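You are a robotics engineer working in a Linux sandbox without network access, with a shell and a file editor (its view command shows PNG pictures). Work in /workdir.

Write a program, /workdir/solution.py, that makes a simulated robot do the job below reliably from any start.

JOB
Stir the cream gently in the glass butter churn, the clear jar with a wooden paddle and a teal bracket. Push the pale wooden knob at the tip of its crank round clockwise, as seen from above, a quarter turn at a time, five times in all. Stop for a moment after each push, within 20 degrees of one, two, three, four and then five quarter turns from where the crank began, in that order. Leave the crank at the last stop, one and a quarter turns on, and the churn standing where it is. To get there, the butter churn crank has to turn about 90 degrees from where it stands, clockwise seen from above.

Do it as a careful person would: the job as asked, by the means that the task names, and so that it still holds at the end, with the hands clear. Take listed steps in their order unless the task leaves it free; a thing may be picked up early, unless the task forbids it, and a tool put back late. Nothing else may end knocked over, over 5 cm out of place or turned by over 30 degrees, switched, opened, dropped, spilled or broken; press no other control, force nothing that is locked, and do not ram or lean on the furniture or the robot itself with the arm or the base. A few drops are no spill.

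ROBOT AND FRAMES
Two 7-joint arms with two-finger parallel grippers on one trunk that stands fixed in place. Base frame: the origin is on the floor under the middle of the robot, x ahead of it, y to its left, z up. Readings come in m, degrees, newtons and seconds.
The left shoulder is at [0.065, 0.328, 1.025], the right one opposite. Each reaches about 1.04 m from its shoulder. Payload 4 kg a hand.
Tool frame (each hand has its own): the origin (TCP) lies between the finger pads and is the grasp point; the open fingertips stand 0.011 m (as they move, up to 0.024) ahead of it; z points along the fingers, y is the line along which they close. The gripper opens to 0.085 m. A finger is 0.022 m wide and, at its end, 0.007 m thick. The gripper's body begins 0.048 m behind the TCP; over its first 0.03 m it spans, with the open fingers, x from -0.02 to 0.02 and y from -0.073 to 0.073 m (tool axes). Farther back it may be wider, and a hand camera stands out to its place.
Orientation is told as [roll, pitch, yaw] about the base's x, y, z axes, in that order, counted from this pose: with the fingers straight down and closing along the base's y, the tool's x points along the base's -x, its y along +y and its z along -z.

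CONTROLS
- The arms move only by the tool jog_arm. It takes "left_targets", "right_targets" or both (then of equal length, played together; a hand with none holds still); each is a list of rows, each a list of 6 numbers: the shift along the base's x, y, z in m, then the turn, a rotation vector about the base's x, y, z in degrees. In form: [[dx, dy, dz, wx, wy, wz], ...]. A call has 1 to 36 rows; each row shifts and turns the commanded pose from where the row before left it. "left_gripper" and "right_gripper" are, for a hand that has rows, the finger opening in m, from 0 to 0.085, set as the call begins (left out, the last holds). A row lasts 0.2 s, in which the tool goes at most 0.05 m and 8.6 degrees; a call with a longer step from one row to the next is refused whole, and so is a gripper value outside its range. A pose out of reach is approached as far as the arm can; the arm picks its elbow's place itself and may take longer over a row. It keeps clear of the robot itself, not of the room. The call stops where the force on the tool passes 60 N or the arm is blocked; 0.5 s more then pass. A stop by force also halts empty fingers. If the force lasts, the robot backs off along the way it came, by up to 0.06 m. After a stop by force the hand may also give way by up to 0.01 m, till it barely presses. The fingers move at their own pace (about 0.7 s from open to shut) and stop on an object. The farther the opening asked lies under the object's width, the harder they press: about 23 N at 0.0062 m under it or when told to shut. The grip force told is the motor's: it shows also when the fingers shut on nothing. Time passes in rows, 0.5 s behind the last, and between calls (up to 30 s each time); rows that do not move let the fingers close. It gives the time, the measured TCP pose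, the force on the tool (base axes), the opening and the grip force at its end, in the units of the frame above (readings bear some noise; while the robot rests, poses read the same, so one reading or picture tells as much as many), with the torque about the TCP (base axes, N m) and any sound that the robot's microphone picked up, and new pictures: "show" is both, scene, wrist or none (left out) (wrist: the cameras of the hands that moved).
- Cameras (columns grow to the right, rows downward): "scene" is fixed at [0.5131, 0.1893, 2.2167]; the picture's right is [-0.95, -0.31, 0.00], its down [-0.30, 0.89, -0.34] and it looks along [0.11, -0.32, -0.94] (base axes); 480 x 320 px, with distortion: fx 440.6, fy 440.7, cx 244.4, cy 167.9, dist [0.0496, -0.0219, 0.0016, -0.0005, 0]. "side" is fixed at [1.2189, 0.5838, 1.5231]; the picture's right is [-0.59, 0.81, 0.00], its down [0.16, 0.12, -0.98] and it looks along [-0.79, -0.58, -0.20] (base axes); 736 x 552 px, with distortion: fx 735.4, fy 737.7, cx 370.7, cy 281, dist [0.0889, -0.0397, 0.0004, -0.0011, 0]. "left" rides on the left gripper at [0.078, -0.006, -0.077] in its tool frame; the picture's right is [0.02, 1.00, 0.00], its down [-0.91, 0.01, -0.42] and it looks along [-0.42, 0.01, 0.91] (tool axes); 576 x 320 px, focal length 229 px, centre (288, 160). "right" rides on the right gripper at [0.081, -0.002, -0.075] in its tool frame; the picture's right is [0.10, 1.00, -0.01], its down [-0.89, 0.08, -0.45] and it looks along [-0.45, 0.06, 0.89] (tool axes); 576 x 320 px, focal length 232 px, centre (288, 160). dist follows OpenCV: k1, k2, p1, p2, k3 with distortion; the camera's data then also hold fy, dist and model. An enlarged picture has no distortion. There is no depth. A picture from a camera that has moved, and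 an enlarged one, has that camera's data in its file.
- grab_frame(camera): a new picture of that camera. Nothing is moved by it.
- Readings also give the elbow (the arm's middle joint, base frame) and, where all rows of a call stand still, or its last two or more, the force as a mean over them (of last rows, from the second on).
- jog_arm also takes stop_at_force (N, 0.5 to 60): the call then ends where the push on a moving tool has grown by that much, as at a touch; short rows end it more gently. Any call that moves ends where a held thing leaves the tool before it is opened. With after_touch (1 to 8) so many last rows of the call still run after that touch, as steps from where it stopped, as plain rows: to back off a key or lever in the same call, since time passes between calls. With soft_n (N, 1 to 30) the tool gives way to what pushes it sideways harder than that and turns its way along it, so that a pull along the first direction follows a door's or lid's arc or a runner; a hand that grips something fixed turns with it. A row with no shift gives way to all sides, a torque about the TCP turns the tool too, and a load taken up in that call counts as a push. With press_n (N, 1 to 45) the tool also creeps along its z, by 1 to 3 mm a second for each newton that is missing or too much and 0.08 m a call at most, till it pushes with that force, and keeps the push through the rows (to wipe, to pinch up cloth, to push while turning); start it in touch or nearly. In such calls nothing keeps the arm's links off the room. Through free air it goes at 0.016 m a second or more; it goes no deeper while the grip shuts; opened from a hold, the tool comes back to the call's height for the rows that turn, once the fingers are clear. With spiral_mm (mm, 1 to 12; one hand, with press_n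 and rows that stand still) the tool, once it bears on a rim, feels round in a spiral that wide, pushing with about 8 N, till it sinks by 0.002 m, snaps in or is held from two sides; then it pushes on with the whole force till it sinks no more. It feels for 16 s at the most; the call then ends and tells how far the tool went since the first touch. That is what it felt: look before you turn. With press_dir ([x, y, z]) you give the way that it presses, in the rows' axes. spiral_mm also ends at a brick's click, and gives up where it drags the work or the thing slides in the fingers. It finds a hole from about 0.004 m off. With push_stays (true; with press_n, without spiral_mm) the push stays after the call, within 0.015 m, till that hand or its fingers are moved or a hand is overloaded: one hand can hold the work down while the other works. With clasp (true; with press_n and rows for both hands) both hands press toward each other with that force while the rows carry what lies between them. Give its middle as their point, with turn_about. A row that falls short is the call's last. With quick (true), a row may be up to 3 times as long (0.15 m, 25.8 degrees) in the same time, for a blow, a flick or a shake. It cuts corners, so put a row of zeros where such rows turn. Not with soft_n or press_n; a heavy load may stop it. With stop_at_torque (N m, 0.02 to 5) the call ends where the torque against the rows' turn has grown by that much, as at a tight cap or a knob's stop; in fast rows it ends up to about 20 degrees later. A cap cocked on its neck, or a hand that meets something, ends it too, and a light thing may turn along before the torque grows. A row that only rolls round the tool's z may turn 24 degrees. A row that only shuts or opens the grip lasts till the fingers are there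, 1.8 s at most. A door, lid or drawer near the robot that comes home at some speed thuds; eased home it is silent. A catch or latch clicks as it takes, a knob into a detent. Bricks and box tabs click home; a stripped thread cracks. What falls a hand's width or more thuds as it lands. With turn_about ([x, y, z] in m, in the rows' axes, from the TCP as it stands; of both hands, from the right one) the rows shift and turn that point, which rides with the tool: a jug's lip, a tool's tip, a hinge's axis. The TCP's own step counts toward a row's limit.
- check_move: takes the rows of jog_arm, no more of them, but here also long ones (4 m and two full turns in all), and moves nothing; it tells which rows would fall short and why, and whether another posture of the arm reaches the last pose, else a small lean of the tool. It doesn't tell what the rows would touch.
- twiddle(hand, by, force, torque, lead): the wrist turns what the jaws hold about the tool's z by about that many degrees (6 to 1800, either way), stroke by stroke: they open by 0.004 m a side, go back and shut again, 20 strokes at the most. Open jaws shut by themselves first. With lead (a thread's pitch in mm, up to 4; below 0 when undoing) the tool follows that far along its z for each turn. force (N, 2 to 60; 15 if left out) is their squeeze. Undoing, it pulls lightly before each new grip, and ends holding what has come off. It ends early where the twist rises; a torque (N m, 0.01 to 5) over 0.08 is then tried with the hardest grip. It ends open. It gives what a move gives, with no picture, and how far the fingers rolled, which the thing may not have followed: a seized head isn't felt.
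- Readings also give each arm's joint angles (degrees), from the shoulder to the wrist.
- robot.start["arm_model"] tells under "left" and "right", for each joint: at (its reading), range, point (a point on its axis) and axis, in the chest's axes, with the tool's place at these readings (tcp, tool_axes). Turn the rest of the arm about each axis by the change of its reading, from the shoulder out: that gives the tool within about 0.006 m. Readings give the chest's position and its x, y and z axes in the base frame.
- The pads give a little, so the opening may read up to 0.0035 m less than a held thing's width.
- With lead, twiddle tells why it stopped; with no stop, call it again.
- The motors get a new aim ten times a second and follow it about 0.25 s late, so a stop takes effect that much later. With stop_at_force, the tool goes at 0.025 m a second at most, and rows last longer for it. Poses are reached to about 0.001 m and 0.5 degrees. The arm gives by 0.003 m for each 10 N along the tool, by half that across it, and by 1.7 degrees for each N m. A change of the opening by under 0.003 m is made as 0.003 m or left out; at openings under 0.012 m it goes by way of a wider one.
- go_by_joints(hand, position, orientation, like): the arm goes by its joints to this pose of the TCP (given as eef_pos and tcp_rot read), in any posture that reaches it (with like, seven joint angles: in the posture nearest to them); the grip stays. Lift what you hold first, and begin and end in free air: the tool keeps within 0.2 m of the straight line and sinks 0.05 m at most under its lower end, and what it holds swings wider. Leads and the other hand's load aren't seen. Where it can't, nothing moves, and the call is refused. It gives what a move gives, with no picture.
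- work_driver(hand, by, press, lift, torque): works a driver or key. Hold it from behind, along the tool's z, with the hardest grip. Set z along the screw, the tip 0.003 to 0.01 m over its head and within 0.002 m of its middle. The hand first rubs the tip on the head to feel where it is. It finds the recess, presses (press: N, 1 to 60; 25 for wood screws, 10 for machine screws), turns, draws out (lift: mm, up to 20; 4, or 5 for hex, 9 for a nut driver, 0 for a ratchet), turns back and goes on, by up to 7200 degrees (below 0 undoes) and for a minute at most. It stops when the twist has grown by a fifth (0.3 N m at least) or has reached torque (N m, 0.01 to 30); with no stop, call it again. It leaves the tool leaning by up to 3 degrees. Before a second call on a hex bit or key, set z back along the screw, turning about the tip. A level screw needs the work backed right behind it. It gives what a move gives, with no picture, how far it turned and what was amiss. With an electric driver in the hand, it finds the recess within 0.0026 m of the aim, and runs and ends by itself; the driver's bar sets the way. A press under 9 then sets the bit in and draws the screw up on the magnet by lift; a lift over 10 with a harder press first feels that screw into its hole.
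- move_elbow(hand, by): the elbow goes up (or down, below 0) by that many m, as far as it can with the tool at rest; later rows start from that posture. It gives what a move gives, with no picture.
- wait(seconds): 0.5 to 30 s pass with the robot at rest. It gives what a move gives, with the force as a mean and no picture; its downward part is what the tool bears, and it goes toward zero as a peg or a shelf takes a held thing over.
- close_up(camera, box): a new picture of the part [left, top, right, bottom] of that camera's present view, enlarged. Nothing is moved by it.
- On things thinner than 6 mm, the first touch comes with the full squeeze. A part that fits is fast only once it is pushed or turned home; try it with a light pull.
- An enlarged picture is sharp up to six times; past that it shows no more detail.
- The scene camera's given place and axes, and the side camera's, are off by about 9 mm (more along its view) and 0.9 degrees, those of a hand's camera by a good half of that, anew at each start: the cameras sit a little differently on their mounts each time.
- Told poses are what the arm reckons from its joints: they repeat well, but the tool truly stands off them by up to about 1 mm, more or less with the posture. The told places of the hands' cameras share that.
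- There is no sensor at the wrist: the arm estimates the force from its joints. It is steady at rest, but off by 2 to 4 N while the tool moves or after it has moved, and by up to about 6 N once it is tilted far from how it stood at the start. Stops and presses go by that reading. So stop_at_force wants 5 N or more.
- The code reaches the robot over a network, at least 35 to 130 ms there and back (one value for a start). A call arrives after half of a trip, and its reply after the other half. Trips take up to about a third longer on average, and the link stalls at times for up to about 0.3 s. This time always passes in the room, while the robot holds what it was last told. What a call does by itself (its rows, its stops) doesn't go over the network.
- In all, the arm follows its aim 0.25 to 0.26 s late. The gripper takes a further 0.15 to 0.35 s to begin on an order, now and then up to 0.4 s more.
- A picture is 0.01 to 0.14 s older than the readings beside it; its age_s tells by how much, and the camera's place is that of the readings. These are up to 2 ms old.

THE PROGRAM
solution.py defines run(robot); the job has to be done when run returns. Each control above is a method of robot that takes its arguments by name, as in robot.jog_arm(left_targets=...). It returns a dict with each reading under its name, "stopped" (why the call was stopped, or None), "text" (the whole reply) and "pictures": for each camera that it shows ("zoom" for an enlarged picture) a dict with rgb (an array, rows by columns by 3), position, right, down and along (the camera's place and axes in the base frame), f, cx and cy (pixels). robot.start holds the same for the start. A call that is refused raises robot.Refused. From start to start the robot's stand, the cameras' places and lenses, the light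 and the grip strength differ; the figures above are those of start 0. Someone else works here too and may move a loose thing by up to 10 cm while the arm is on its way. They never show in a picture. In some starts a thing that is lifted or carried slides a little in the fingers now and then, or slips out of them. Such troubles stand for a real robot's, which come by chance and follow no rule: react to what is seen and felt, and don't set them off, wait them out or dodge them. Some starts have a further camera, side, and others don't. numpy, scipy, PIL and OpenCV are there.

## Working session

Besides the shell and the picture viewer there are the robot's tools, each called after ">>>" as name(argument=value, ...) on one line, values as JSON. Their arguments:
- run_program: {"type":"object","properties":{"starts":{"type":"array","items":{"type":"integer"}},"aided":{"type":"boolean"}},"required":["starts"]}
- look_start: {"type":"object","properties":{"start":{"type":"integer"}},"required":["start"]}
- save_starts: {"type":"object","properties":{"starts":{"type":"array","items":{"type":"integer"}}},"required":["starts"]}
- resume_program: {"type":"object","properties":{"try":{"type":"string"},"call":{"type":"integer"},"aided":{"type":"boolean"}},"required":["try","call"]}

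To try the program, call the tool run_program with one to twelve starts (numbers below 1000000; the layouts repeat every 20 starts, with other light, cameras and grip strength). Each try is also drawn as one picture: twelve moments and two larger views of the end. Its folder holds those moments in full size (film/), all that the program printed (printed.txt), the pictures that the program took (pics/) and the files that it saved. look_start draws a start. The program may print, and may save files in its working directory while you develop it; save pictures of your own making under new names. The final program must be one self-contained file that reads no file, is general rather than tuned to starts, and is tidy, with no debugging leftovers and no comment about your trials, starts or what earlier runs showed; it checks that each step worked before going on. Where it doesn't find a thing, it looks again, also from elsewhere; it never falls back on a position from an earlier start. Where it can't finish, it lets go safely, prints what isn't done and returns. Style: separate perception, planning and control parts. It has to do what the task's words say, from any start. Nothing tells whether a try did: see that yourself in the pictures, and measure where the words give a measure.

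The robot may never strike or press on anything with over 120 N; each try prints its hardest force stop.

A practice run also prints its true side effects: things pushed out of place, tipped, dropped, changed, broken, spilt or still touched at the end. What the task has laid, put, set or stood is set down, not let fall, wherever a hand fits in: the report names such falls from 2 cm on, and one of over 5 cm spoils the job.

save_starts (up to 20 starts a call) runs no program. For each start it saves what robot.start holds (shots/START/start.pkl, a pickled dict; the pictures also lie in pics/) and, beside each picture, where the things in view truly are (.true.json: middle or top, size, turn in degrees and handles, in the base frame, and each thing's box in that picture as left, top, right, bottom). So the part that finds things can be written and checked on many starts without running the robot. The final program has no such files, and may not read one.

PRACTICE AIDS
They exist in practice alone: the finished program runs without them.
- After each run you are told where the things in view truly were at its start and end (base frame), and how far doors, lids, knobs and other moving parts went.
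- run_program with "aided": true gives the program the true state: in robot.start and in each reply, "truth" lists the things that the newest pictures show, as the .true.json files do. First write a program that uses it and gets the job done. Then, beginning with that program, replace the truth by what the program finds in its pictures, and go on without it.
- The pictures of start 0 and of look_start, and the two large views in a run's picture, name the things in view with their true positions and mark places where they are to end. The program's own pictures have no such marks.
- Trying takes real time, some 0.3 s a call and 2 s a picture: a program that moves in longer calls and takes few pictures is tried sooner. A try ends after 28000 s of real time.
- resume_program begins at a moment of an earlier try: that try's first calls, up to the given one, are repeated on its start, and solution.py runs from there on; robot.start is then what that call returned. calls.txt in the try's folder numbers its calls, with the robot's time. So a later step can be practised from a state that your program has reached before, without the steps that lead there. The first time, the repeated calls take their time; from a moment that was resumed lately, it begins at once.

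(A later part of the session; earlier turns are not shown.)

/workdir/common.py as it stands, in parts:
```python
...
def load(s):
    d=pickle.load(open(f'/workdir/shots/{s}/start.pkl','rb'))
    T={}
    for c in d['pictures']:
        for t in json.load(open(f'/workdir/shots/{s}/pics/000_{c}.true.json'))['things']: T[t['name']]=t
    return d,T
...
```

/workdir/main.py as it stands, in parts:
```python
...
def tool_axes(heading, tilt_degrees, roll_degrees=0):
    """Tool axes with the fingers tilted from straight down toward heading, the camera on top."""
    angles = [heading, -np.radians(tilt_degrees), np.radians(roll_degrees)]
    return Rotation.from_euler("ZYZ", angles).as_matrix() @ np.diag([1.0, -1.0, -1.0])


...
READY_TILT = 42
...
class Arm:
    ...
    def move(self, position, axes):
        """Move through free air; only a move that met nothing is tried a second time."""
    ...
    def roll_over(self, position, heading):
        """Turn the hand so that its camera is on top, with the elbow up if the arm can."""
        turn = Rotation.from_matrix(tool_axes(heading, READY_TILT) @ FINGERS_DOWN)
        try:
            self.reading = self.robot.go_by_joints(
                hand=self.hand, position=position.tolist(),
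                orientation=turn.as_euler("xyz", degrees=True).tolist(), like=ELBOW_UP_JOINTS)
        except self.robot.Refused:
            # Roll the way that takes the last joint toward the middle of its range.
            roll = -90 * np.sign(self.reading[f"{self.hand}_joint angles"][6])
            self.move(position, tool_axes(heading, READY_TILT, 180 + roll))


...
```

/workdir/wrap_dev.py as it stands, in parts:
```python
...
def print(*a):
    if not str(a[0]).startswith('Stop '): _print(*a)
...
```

>>> run_program(starts=[26,9,3,1], aided=true)

```text
start 26: the program ran to its end; ended at 133 s after 77 calls; force stops 0; side effects: none; picture: runs/008_start26/film.png
truly, at the start (base frame, m): butter churn crank middle [0.691, -0.095, 1.09], turned to 0.0 degrees (shut 0.0, open 360.0); spice mill crank middle [0.693, -0.281, 1.134], turned to 0.0 degrees (shut 0.0, open 360.0); spice mill middle [0.695, -0.332, 1.029], turned 91.0 degrees; nutcracker lever middle [0.589, -0.647, 1.188], turned to -95.0 degrees (shut -95.0, open 8.0); butter churn middle [0.7, -0.115, 1.046], turned 121.0 degrees; salad spinner crank middle [0.783, 0.384, 1.119], turned to -0.0 degrees (shut 0.0, open 360.0); salad spinner middle [0.792, 0.469, 1.022], turned 84.0 degrees; citrus press middle [0.75, 0.128, 1.071], turned 135.0 degrees
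truly, at the end (base frame, m): butter churn crank middle [0.72, -0.103, 1.09], turned to -450.7 degrees (shut 0.0, open 360.0); spice mill crank middle [0.693, -0.281, 1.134], turned to 0.0 degrees (shut 0.0, open 360.0); citrus press lever middle [0.737, 0.115, 1.353], turned to -70.0 degrees (shut -70.0, open 8.0); butter churn middle [0.7, -0.115, 1.046], turned 121.0 degrees; spice mill middle [0.695, -0.332, 1.029], turned 91.0 degrees; salad spinner crank middle [0.783, 0.384, 1.119], turned to -0.0 degrees (shut 0.0, open 360.0); salad spinner middle [0.792, 0.469, 1.022], turned 84.0 degrees; citrus press middle [0.75, 0.128, 1.071], turned 135.0 degrees; bottle of maple syrup middle [0.877, -0.173, 1.048], turned -10.0 degrees; bottle of rinse aid middle [0.839, -0.305, 1.043], turned 123.0 degrees
truly, parts that move: butter churn crank turns from 0 (shut) to 360 (open) degrees: 0 at the start, -450.7 to 0 on the way, -450.7 at the end; spice mill crank turns from 0 (shut) to 360 (open) degrees: 0 at the start, 0 to 0 on the way, 0 at the end; nutcracker lever turns from -95 (shut) to 8 (open) degrees: -95 at the start, -95 to -95 on the way, -95 at the end; salad spinner crank turns from 0 (shut) to 360 (open) degrees: -0 at the start, -0 to -0 on the way, -0 at the end; citrus press lever turns from -70 (shut) to 8 (open) degrees: -70 at the start, -70 to -70 on the way, -70 at the end; spice mill drawer slides from 0 (shut) to 72 (open) mm: 0 at the start, 0 to 0 on the way, 0 at the end
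sTrue n7 est 0 true -0 e[ 0 -1  1] | l n1 est 91 true 90 e[-1 -1  1] | l n1 est 180 true 179 e[0 0 1] | l n1 est 270 true 268 e[-1 -1  1] | l n1 est 358 true 358 e[ 0 -1  1] | l n1 est 451 true 451 e[-1 -1  1] t 132.8

start 9: the program ran to its end; ended at 138 s after 77 calls; force stops 0; side effects: none; picture: runs/008_start9/film.png
truly, at the start (base frame, m): butter churn crank middle [0.597, 0.358, 1.128], turned to 0.0 degrees (shut 0.0, open 360.0); butter churn middle [0.602, 0.336, 1.083], turned 110.0 degrees; citrus press middle [0.436, 0.587, 1.109], turned 120.0 degrees; spice mill crank middle [0.671, 0.177, 1.173], turned to 0.0 degrees (shut 0.0, open 360.0); cream jug middle [0.662, 0.556, 1.035], turned -151.0 degrees; citrus press lever middle [0.42, 0.578, 1.4], turned to -70.0 degrees (shut -70.0, open 8.0); spice mill middle [0.72, 0.155, 1.066], turned 155.0 degrees; spice mill drawer middle [0.729, 0.175, 1.013], slid to 0.0 (shut 0.0, open 0.075); vinegar bottle middle [0.785, 0.388, 1.096], turned 172.0 degrees
truly, at the end (base frame, m): butter churn crank middle [0.625, 0.344, 1.128], turned to -450.3 degrees (shut 0.0, open 360.0); citrus press lever middle [0.42, 0.578, 1.4], turned to -70.0 degrees (shut -70.0, open 8.0); spice mill crank middle [0.671, 0.177, 1.173], turned to 0.0 degrees (shut 0.0, open 360.0); butter churn middle [0.602, 0.336, 1.083], turned 110.0 degrees; spice mill middle [0.72, 0.155, 1.066], turned 155.0 degrees
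truly, parts that move: butter churn crank turns from 0 (shut) to 360 (open) degrees: 0 at the start, -450.3 to 0 on the way, -450.3 at the end; spice mill crank turns from 0 (shut) to 360 (open) degrees: 0 at the start, 0 to 0 on the way, 0 at the end; citrus press lever turns from -70 (shut) to 8 (open) degrees: -70 at the start, -70 to -70 on the way, -70 at the end; spice mill drawer slides from 0 (shut) to 75 (open) mm: 0 at the start, 0 to 0 on the way, 0 at the end; kitchen scale tare button slides from 0 (shut) to 2 (open) mm: -0 at the start, -0 to -0 on the way, -0 at the end
sTrue n7 est 0 true -0 e[-1  0  1] | l n1 est 91 true 90 e[-1  0  1] | l n1 est 180 true 180 e[0 0 1] | l n1 est 269 true 270 e[-1  0  1] | l n1 est 360 true 360 e[0 0 1] | l n1 est 451 true 450 e[-1  0  1] t 138.1

start 3: the program ran to its end; ended at 139 s after 77 calls; force stops 0; side effects: none; picture: runs/008_start3/film.png
truly, at the start (base frame, m): butter churn crank middle [0.763, -0.041, 1.111], turned to 0.0 degrees (shut 0.0, open 360.0); spice mill crank middle [0.723, -0.345, 1.156], turned to 0.0 degrees (shut 0.0, open 360.0); spice mill middle [0.755, -0.388, 1.048], turned 127.0 degrees; spice mill drawer middle [0.772, -0.374, 0.996], slid to 0.0 (shut 0.0, open 0.075); salad spinner crank middle [0.798, 0.464, 1.141], turned to -0.0 degrees (shut 0.0, open 360.0); citrus press middle [0.813, 0.247, 1.092], turned 69.0 degrees; nutcracker lever middle [0.708, -0.617, 1.212], turned to -95.0 degrees (shut -95.0, open 8.0)
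truly, at the end (base frame, m): butter churn crank middle [0.768, -0.072, 1.111], turned to -451.0 degrees (shut 0.0, open 360.0); spice mill crank middle [0.723, -0.345, 1.156], turned to 0.0 degrees (shut 0.0, open 360.0); butter churn middle [0.748, -0.058, 1.065], turned 56.0 degrees; citrus press lever middle [0.795, 0.254, 1.382], turned to -70.0 degrees (shut -70.0, open 8.0); bottle of maple syrup middle [0.876, -0.224, 1.068], turned 177.0 degrees; salad spinner crank middle [0.798, 0.464, 1.141], turned to -0.0 degrees (shut 0.0, open 360.0); citrus press middle [0.813, 0.247, 1.092], turned 69.0 degrees
truly, parts that move: butter churn crank turns from 0 (shut) to 360 (open) degrees: 0 at the start, -451 to 0 on the way, -451 at the end; spice mill crank turns from 0 (shut) to 360 (open) degrees: 0 at the start, 0 to 0 on the way, 0 at the end; spice mill drawer slides from 0 (shut) to 75 (open) mm: 0 at the start, 0 to 0 on the way, 0 at the end; salad spinner crank turns from 0 (shut) to 360 (open) degrees: -0 at the start, -0 to -0 on the way, -0 at the end; nutcracker lever turns from -95 (shut) to 8 (open) degrees: -95 at the start, -95 to -95 on the way, -95 at the end; citrus press lever turns from -70 (shut) to 8 (open) degrees: -70 at the start, -70 to -70 on the way, -70 at the end
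sTrue n7 est 0 true -0 e[0 0 0] | l n1 est 89 true 89 e[0 0 0] | l n1 est 180 true 180 e[0 0 0] | l n1 est 270 true 271 e[0 0 0] | l n1 est 360 true 360 e[0 0 0] | l n1 est 451 true 451 e[0 0 0] t 138.5

start 1: the program ran to its end; ended at 138 s after 77 calls; force stops 0; side effects: none; picture: runs/008_start1/film.png
truly, at the start (base frame, m): butter churn crank middle [0.598, -0.035, 0.99], turned to 0.0 degrees (shut 0.0, open 360.0); nutcracker lever middle [0.556, -0.53, 1.08], turned to -95.0 degrees (shut -95.0, open 8.0); citrus press lever middle [0.619, 0.215, 1.231], turned to -70.0 degrees (shut -70.0, open 8.0); spice mill crank middle [0.622, -0.194, 1.031], turned to 0.0 degrees (shut 0.0, open 360.0); salad spinner crank middle [0.656, 0.425, 1.017], turned to -0.0 degrees (shut 0.0, open 360.0); spice mill middle [0.624, -0.241, 0.935], turned 93.0 degrees; citrus press middle [0.635, 0.211, 0.974], turned 76.0 degrees; spice mill drawer middle [0.643, -0.24, 0.889], slid to 0.0 (shut 0.0, open 0.066); salad spinner middle [0.658, 0.503, 0.928], turned 88.0 degrees; salad spinner basket middle [0.658, 0.526, 0.913], turned to -0.0 degrees (shut 0.0, open 360.0); butter churn middle [0.607, -0.053, 0.95], turned 124.0 degrees; lid middle [0.765, -0.296, 0.926], turned 80.0 degrees; nutcracker middle [0.687, -0.534, 0.892], turned 88.0 degrees
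truly, at the end (base frame, m): butter churn crank middle [0.625, -0.041, 0.99], turned to -450.4 degrees (shut 0.0, open 360.0); spice mill crank middle [0.622, -0.194, 1.031], turned to 0.0 degrees (shut 0.0, open 360.0); citrus press lever middle [0.619, 0.215, 1.231], turned to -70.0 degrees (shut -70.0, open 8.0); salad spinner crank middle [0.656, 0.425, 1.017], turned to -0.0 degrees (shut 0.0, open 360.0); citrus press middle [0.635, 0.211, 0.974], turned 76.0 degrees; butter churn middle [0.607, -0.053, 0.95], turned 124.0 degrees; salad spinner middle [0.658, 0.503, 0.928], turned 88.0 degrees; spice mill middle [0.624, -0.241, 0.935], turned 93.0 degrees; salad spinner basket middle [0.658, 0.526, 0.913], turned to -0.0 degrees (shut 0.0, open 360.0); spice mill drawer middle [0.643, -0.24, 0.889], slid to 0.0 (shut 0.0, open 0.066); bottle of ginger ale middle [0.774, -0.211, 0.974], turned -164.0 degrees; bottle of hot sauce middle [0.787, -0.097, 0.933], turned -26.0 degrees
truly, parts that move: butter churn crank turns from 0 (shut) to 360 (open) degrees: 0 at the start, -450.4 to 0 on the way, -450.4 at the end; nutcracker lever turns from -95 (shut) to 8 (open) degrees: -95 at the start, -95 to -95 on the way, -95 at the end; citrus press lever turns from -70 (shut) to 8 (open) degrees: -70 at the start, -70 to -70 on the way, -70 at the end; spice mill crank turns from 0 (shut) to 360 (open) degrees: 0 at the start, 0 to 0 on the way, 0 at the end; salad spinner crank turns from 0 (shut) to 360 (open) degrees: -0 at the start, -0 to -0 on the way, -0 at the end; spice mill drawer slides from 0 (shut) to 66 (open) mm: 0 at the start, 0 to 0 on the way, 0 at the end; salad spinner basket turns from 0 (shut) to 360 (open) degrees: -0 at the start, -0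 to -0 on the way, -0 at the end
sTrue n7 est 0 true -0 e[0 0 0] | l n1 est 90 true 90 e[ 0 -1  0] | l n1 est 179 true 179 e[0 0 0] | l n1 est 271 true 271 e[ 0 -1  0] | l n1 est 359 true 359 e[-1 -1  0] | l n1 est 450 true 450 e[0 0 0] t 137.6
```

View /workdir/runs/008_start26/film.png

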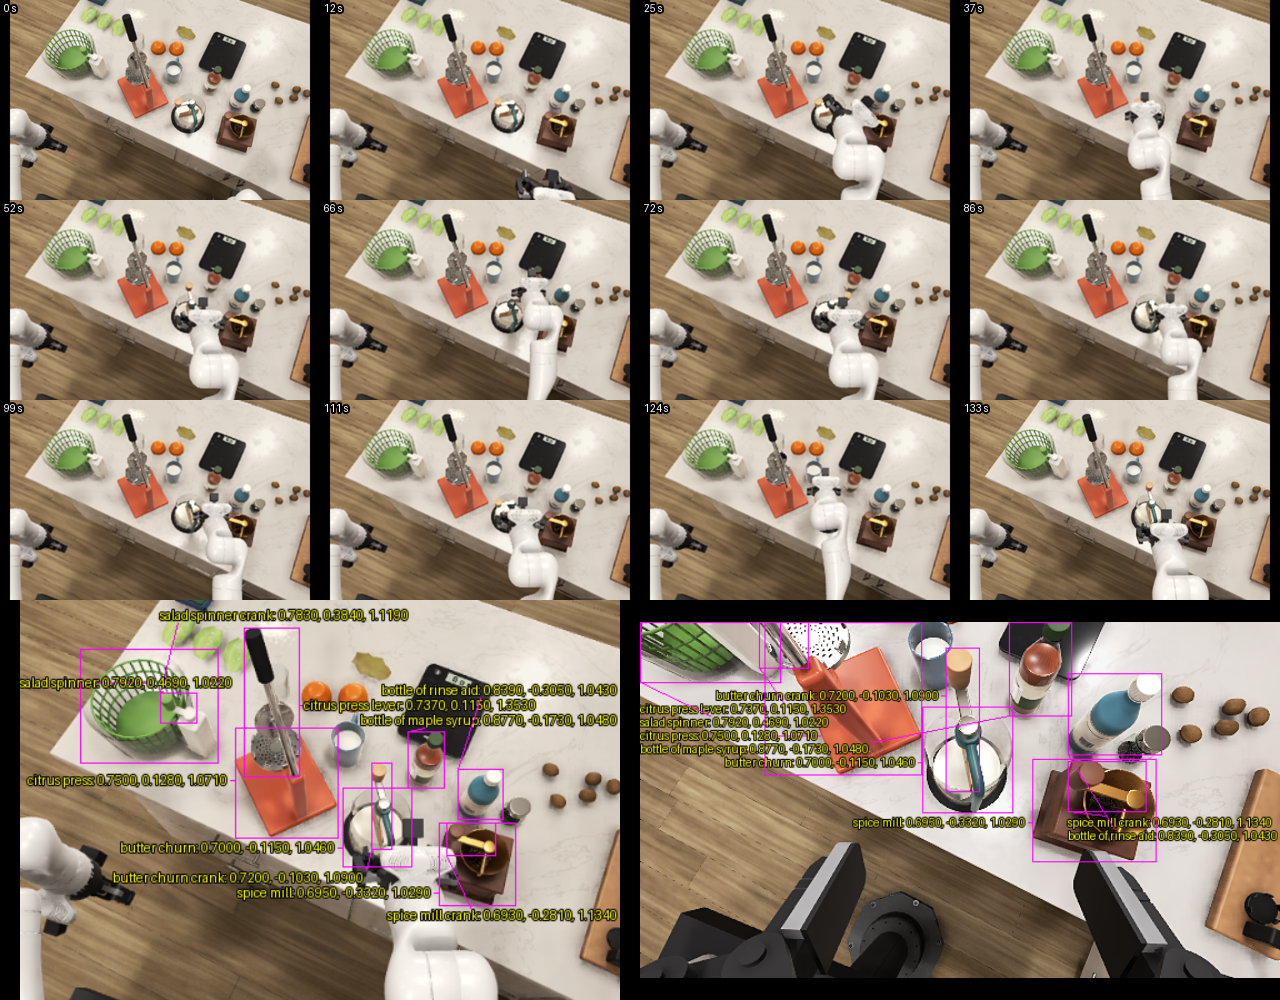

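```bash
cd /workdir && cat > lg.py <<'EOF'
import pickle,sys,numpy as np
L=pickle.load(open(f'runs/{sys.argv[1]}/log.pkl','rb'))
a,b=int(sys.argv[2]),int(sys.argv[3])
for i,(n,k,x,t) in list(enumerate(L))[a:b]:
    h='left' if 'left_targets' in k or k.get('hand')=='left' else 'right'
    if n in('jog_arm','go_by_joints'):
        print(i,x['t'],len(k.get(h+'_targets',[])),{a:b for a,b in k.items() if 'grip' in a or 'stop' in a},x[h+'_eef_pos'],x[h+'_contact_force'],x[h+'_grip_width'],np.round(x[h+'_joint angles']).astype(int),t and t['now'],x['stopped'] or '')
    else: print(i,n,k,x.get('t'))
EOF
python lg.py 008_start26 0 42
```

```text
0 grab_frame {'camera': 'scene'} None
1 2.1 5 {} [0.3733, -0.3349, 1.2191] [1.0, 1.4, 1.2] 0.0853 [  95   24  138   86  -26   99 -143] 0.0 
2 3.7 5 {} [0.4208, -0.2901, 1.3201] [1.3, 1.8, 0.2] 0.0853 [  97   25  142   72  -36  100 -151] 0.0 
3 12.3 0 {} [0.4399, -0.2598, 1.3406] [1.4, 1.1, -0.2] 0.0853 [  6 -14  -2  78  -3  74   3] 0.0 
4 13.3 2 {} [0.4399, -0.2597, 1.3396] [2.5, 1.9, -1.2] 0.0853 [  6 -14  -2  78  -3  74   4] 0.0 
5 14.7 4 {} [0.491, -0.1927, 1.3538] [1.5, -0.1, 0.5] 0.0853 [ 9 -9 -6 76 -4 65  3] 0.0 
6 grab_frame {'camera': 'right'} None
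7 17.0 6 {} [0.6029, -0.1519, 1.3286] [1.4, -0.3, -0.4] 0.0853 [13 12 -8 54  3 74 -1] 0.0 
8 grab_frame {'camera': 'right'} None
9 19.6 7 {} [0.6217, -0.1472, 1.3384] [1.5, 1.0, 1.1] 0.0853 [ 10  16 -14  47   6  77  42] 0.0 
10 grab_frame {'camera': 'right'} None
11 22.2 7 {} [0.6335, -0.1422, 1.3288] [3.0, 0.3, 2.6] 0.0853 [10  6 -9 73  2 46 -1] 0.0 
12 grab_frame {'camera': 'right'} None
13 24.8 7 {} [0.6205, -0.1458, 1.3372] [1.1, 0.4, 0.8] 0.0853 [ 16  16  -4  47   2  77 -46] 0.0 
14 grab_frame {'camera': 'right'} None
15 27.3 7 {} [0.5982, -0.1548, 1.3407] [1.2, 1.1, 1.2] 0.0853 [14 21 -9 33  5 94 -2] 0.0 
16 grab_frame {'camera': 'right'} None
17 29.2 4 {} [0.5378, -0.1729, 1.3959] [1.5, 1.3, -1.0] 0.0853 [ 11   8 -10  45   2  87  -1] 0.0 
18 grab_frame {'camera': 'right'} None
19 31.4 5 {} [0.6039, -0.1529, 1.3286] [1.3, 0.6, 1.2] 0.0853 [ 11  12 -10  54   3  74  -2] 0.0 
20 grab_frame {'camera': 'right'} None
21 33.7 5 {} [0.6404, -0.0753, 1.2687] [1.1, 0.4, 0.6] 0.0853 [ 21  20 -10  53  11  70 -11] 0.0 
22 grab_frame {'camera': 'right'} None
23 36.0 1 {'right_gripper': 0.0} [0.6404, -0.0752, 1.2689] [1.1, 0.5, 0.6] 0.0 [ 21  20 -10  53  11  70 -11] 0.0 
24 37.1 3 {} [0.6278, -0.0895, 1.2379] [2.0, 0.3, 0.1] 0.0 [ 18  17 -10  64   9  62 -10] 0.0 
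25 39.7 10 {'stop_at_force': 9} [0.6283, -0.0896, 1.1974] [1.8, 1.1, 1.6] 0.0 [ 18  16 -10  72  10  55 -12] 0.0 
26 46.0 27 {'stop_at_force': 9} [0.729, -0.0627, 1.1966] [2.3, 0.8, 1.6] 0.0 [19 32 -9 47 10 63 -8] -90.3 
27 47.3 4 {'stop_at_force': 9} [0.722, -0.0524, 1.1977] [2.0, 1.8, 1.3] 0.0 [ 21  32  -9  48  11  63 -10] -90.3 
28 48.5 3 {} [0.7221, -0.0524, 1.2377] [0.9, 1.1, 1.3] 0.0 [21 34 -9 37 11 72 -8] -90.3 
29 50.5 7 {} [0.6063, -0.1453, 1.3047] [3.1, 1.2, 0.2] 0.0 [ 11  11 -11  60   4  69  -3] -90.3 
30 52.0 1 {'right_gripper': 0.085} [0.6065, -0.1451, 1.3043] [2.7, 1.3, 1.0] 0.0853 [ 11  12 -11  60   4  69  -3] -90.3 
31 grab_frame {'camera': 'right'} None
32 54.1 6 {} [0.7183, -0.0951, 1.2694] [1.0, 1.0, 0.4] 0.0853 [17 32 -9 33  8 77 -4] -90.3 
33 grab_frame {'camera': 'right'} None
34 56.0 1 {'right_gripper': 0.0} [0.7183, -0.0951, 1.2692] [1.0, 0.8, 0.1] 0.0 [17 32 -9 33  8 77 -4] -90.3 
35 57.2 3 {} [0.7222, -0.0524, 1.2377] [2.5, 1.0, 1.1] 0.0 [ 21  34 -11  37  13  72  -9] -90.3 
36 59.8 10 {'stop_at_force': 9} [0.7226, -0.0535, 1.1974] [-0.1, 1.9, 0.4] 0.0 [ 20  32 -11  48  12  63 -11] -90.3 
37 66.0 27 {'stop_at_force': 9} [0.7532, -0.1479, 1.1972] [2.4, 0.6, 1.1] 0.0 [  7  32 -14  48   7  63   0] -179.2 
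38 67.4 4 {'stop_at_force': 9} [0.7633, -0.1412, 1.1975] [1.5, 1.2, 1.7] 0.0 [  9  34 -13  45   8  64   0] -179.2 
39 68.6 3 {} [0.7629, -0.1413, 1.2373] [1.4, 1.8, 0.6] 0.0 [ 10  36 -13  34   7  73   1] -179.2 
40 70.5 7 {} [0.6064, -0.1452, 1.3049] [1.8, 2.1, 0.8] 0.0 [  9  12 -14  59   6  70  -4] -179.2 
41 72.3 1 {'right_gripper': 0.085} [0.6064, -0.145, 1.3046] [1.9, 1.4, 1.4] 0.0853 [  9  12 -14  59   6  70  -4] -179.2 
```

```bash
cd /workdir && python - <<'EOF'
s=open('main.py').read()
a='''            roll = -90 * np.sign(self.reading[f"{self.hand}_joint angles"][6])
            self.move(position, tool_axes(heading, READY_TILT, 180 + roll))
'''
b='''            model = self.robot.start["arm_model"][self.hand]
            sense = np.dot(model["axis"][6], model["tool_axes"][2])
            roll = 180 + 90 * np.sign(sense * self.reading[f"{self.hand}_joint angles"][6])
            self.move(position, tool_axes(heading, READY_TILT, roll))
'''
assert a in s
open('main.py','w').write(s.replace(a,b))
EOF
cat main.py wrap_dev.py > solution.py
```

```text
(no output)
```

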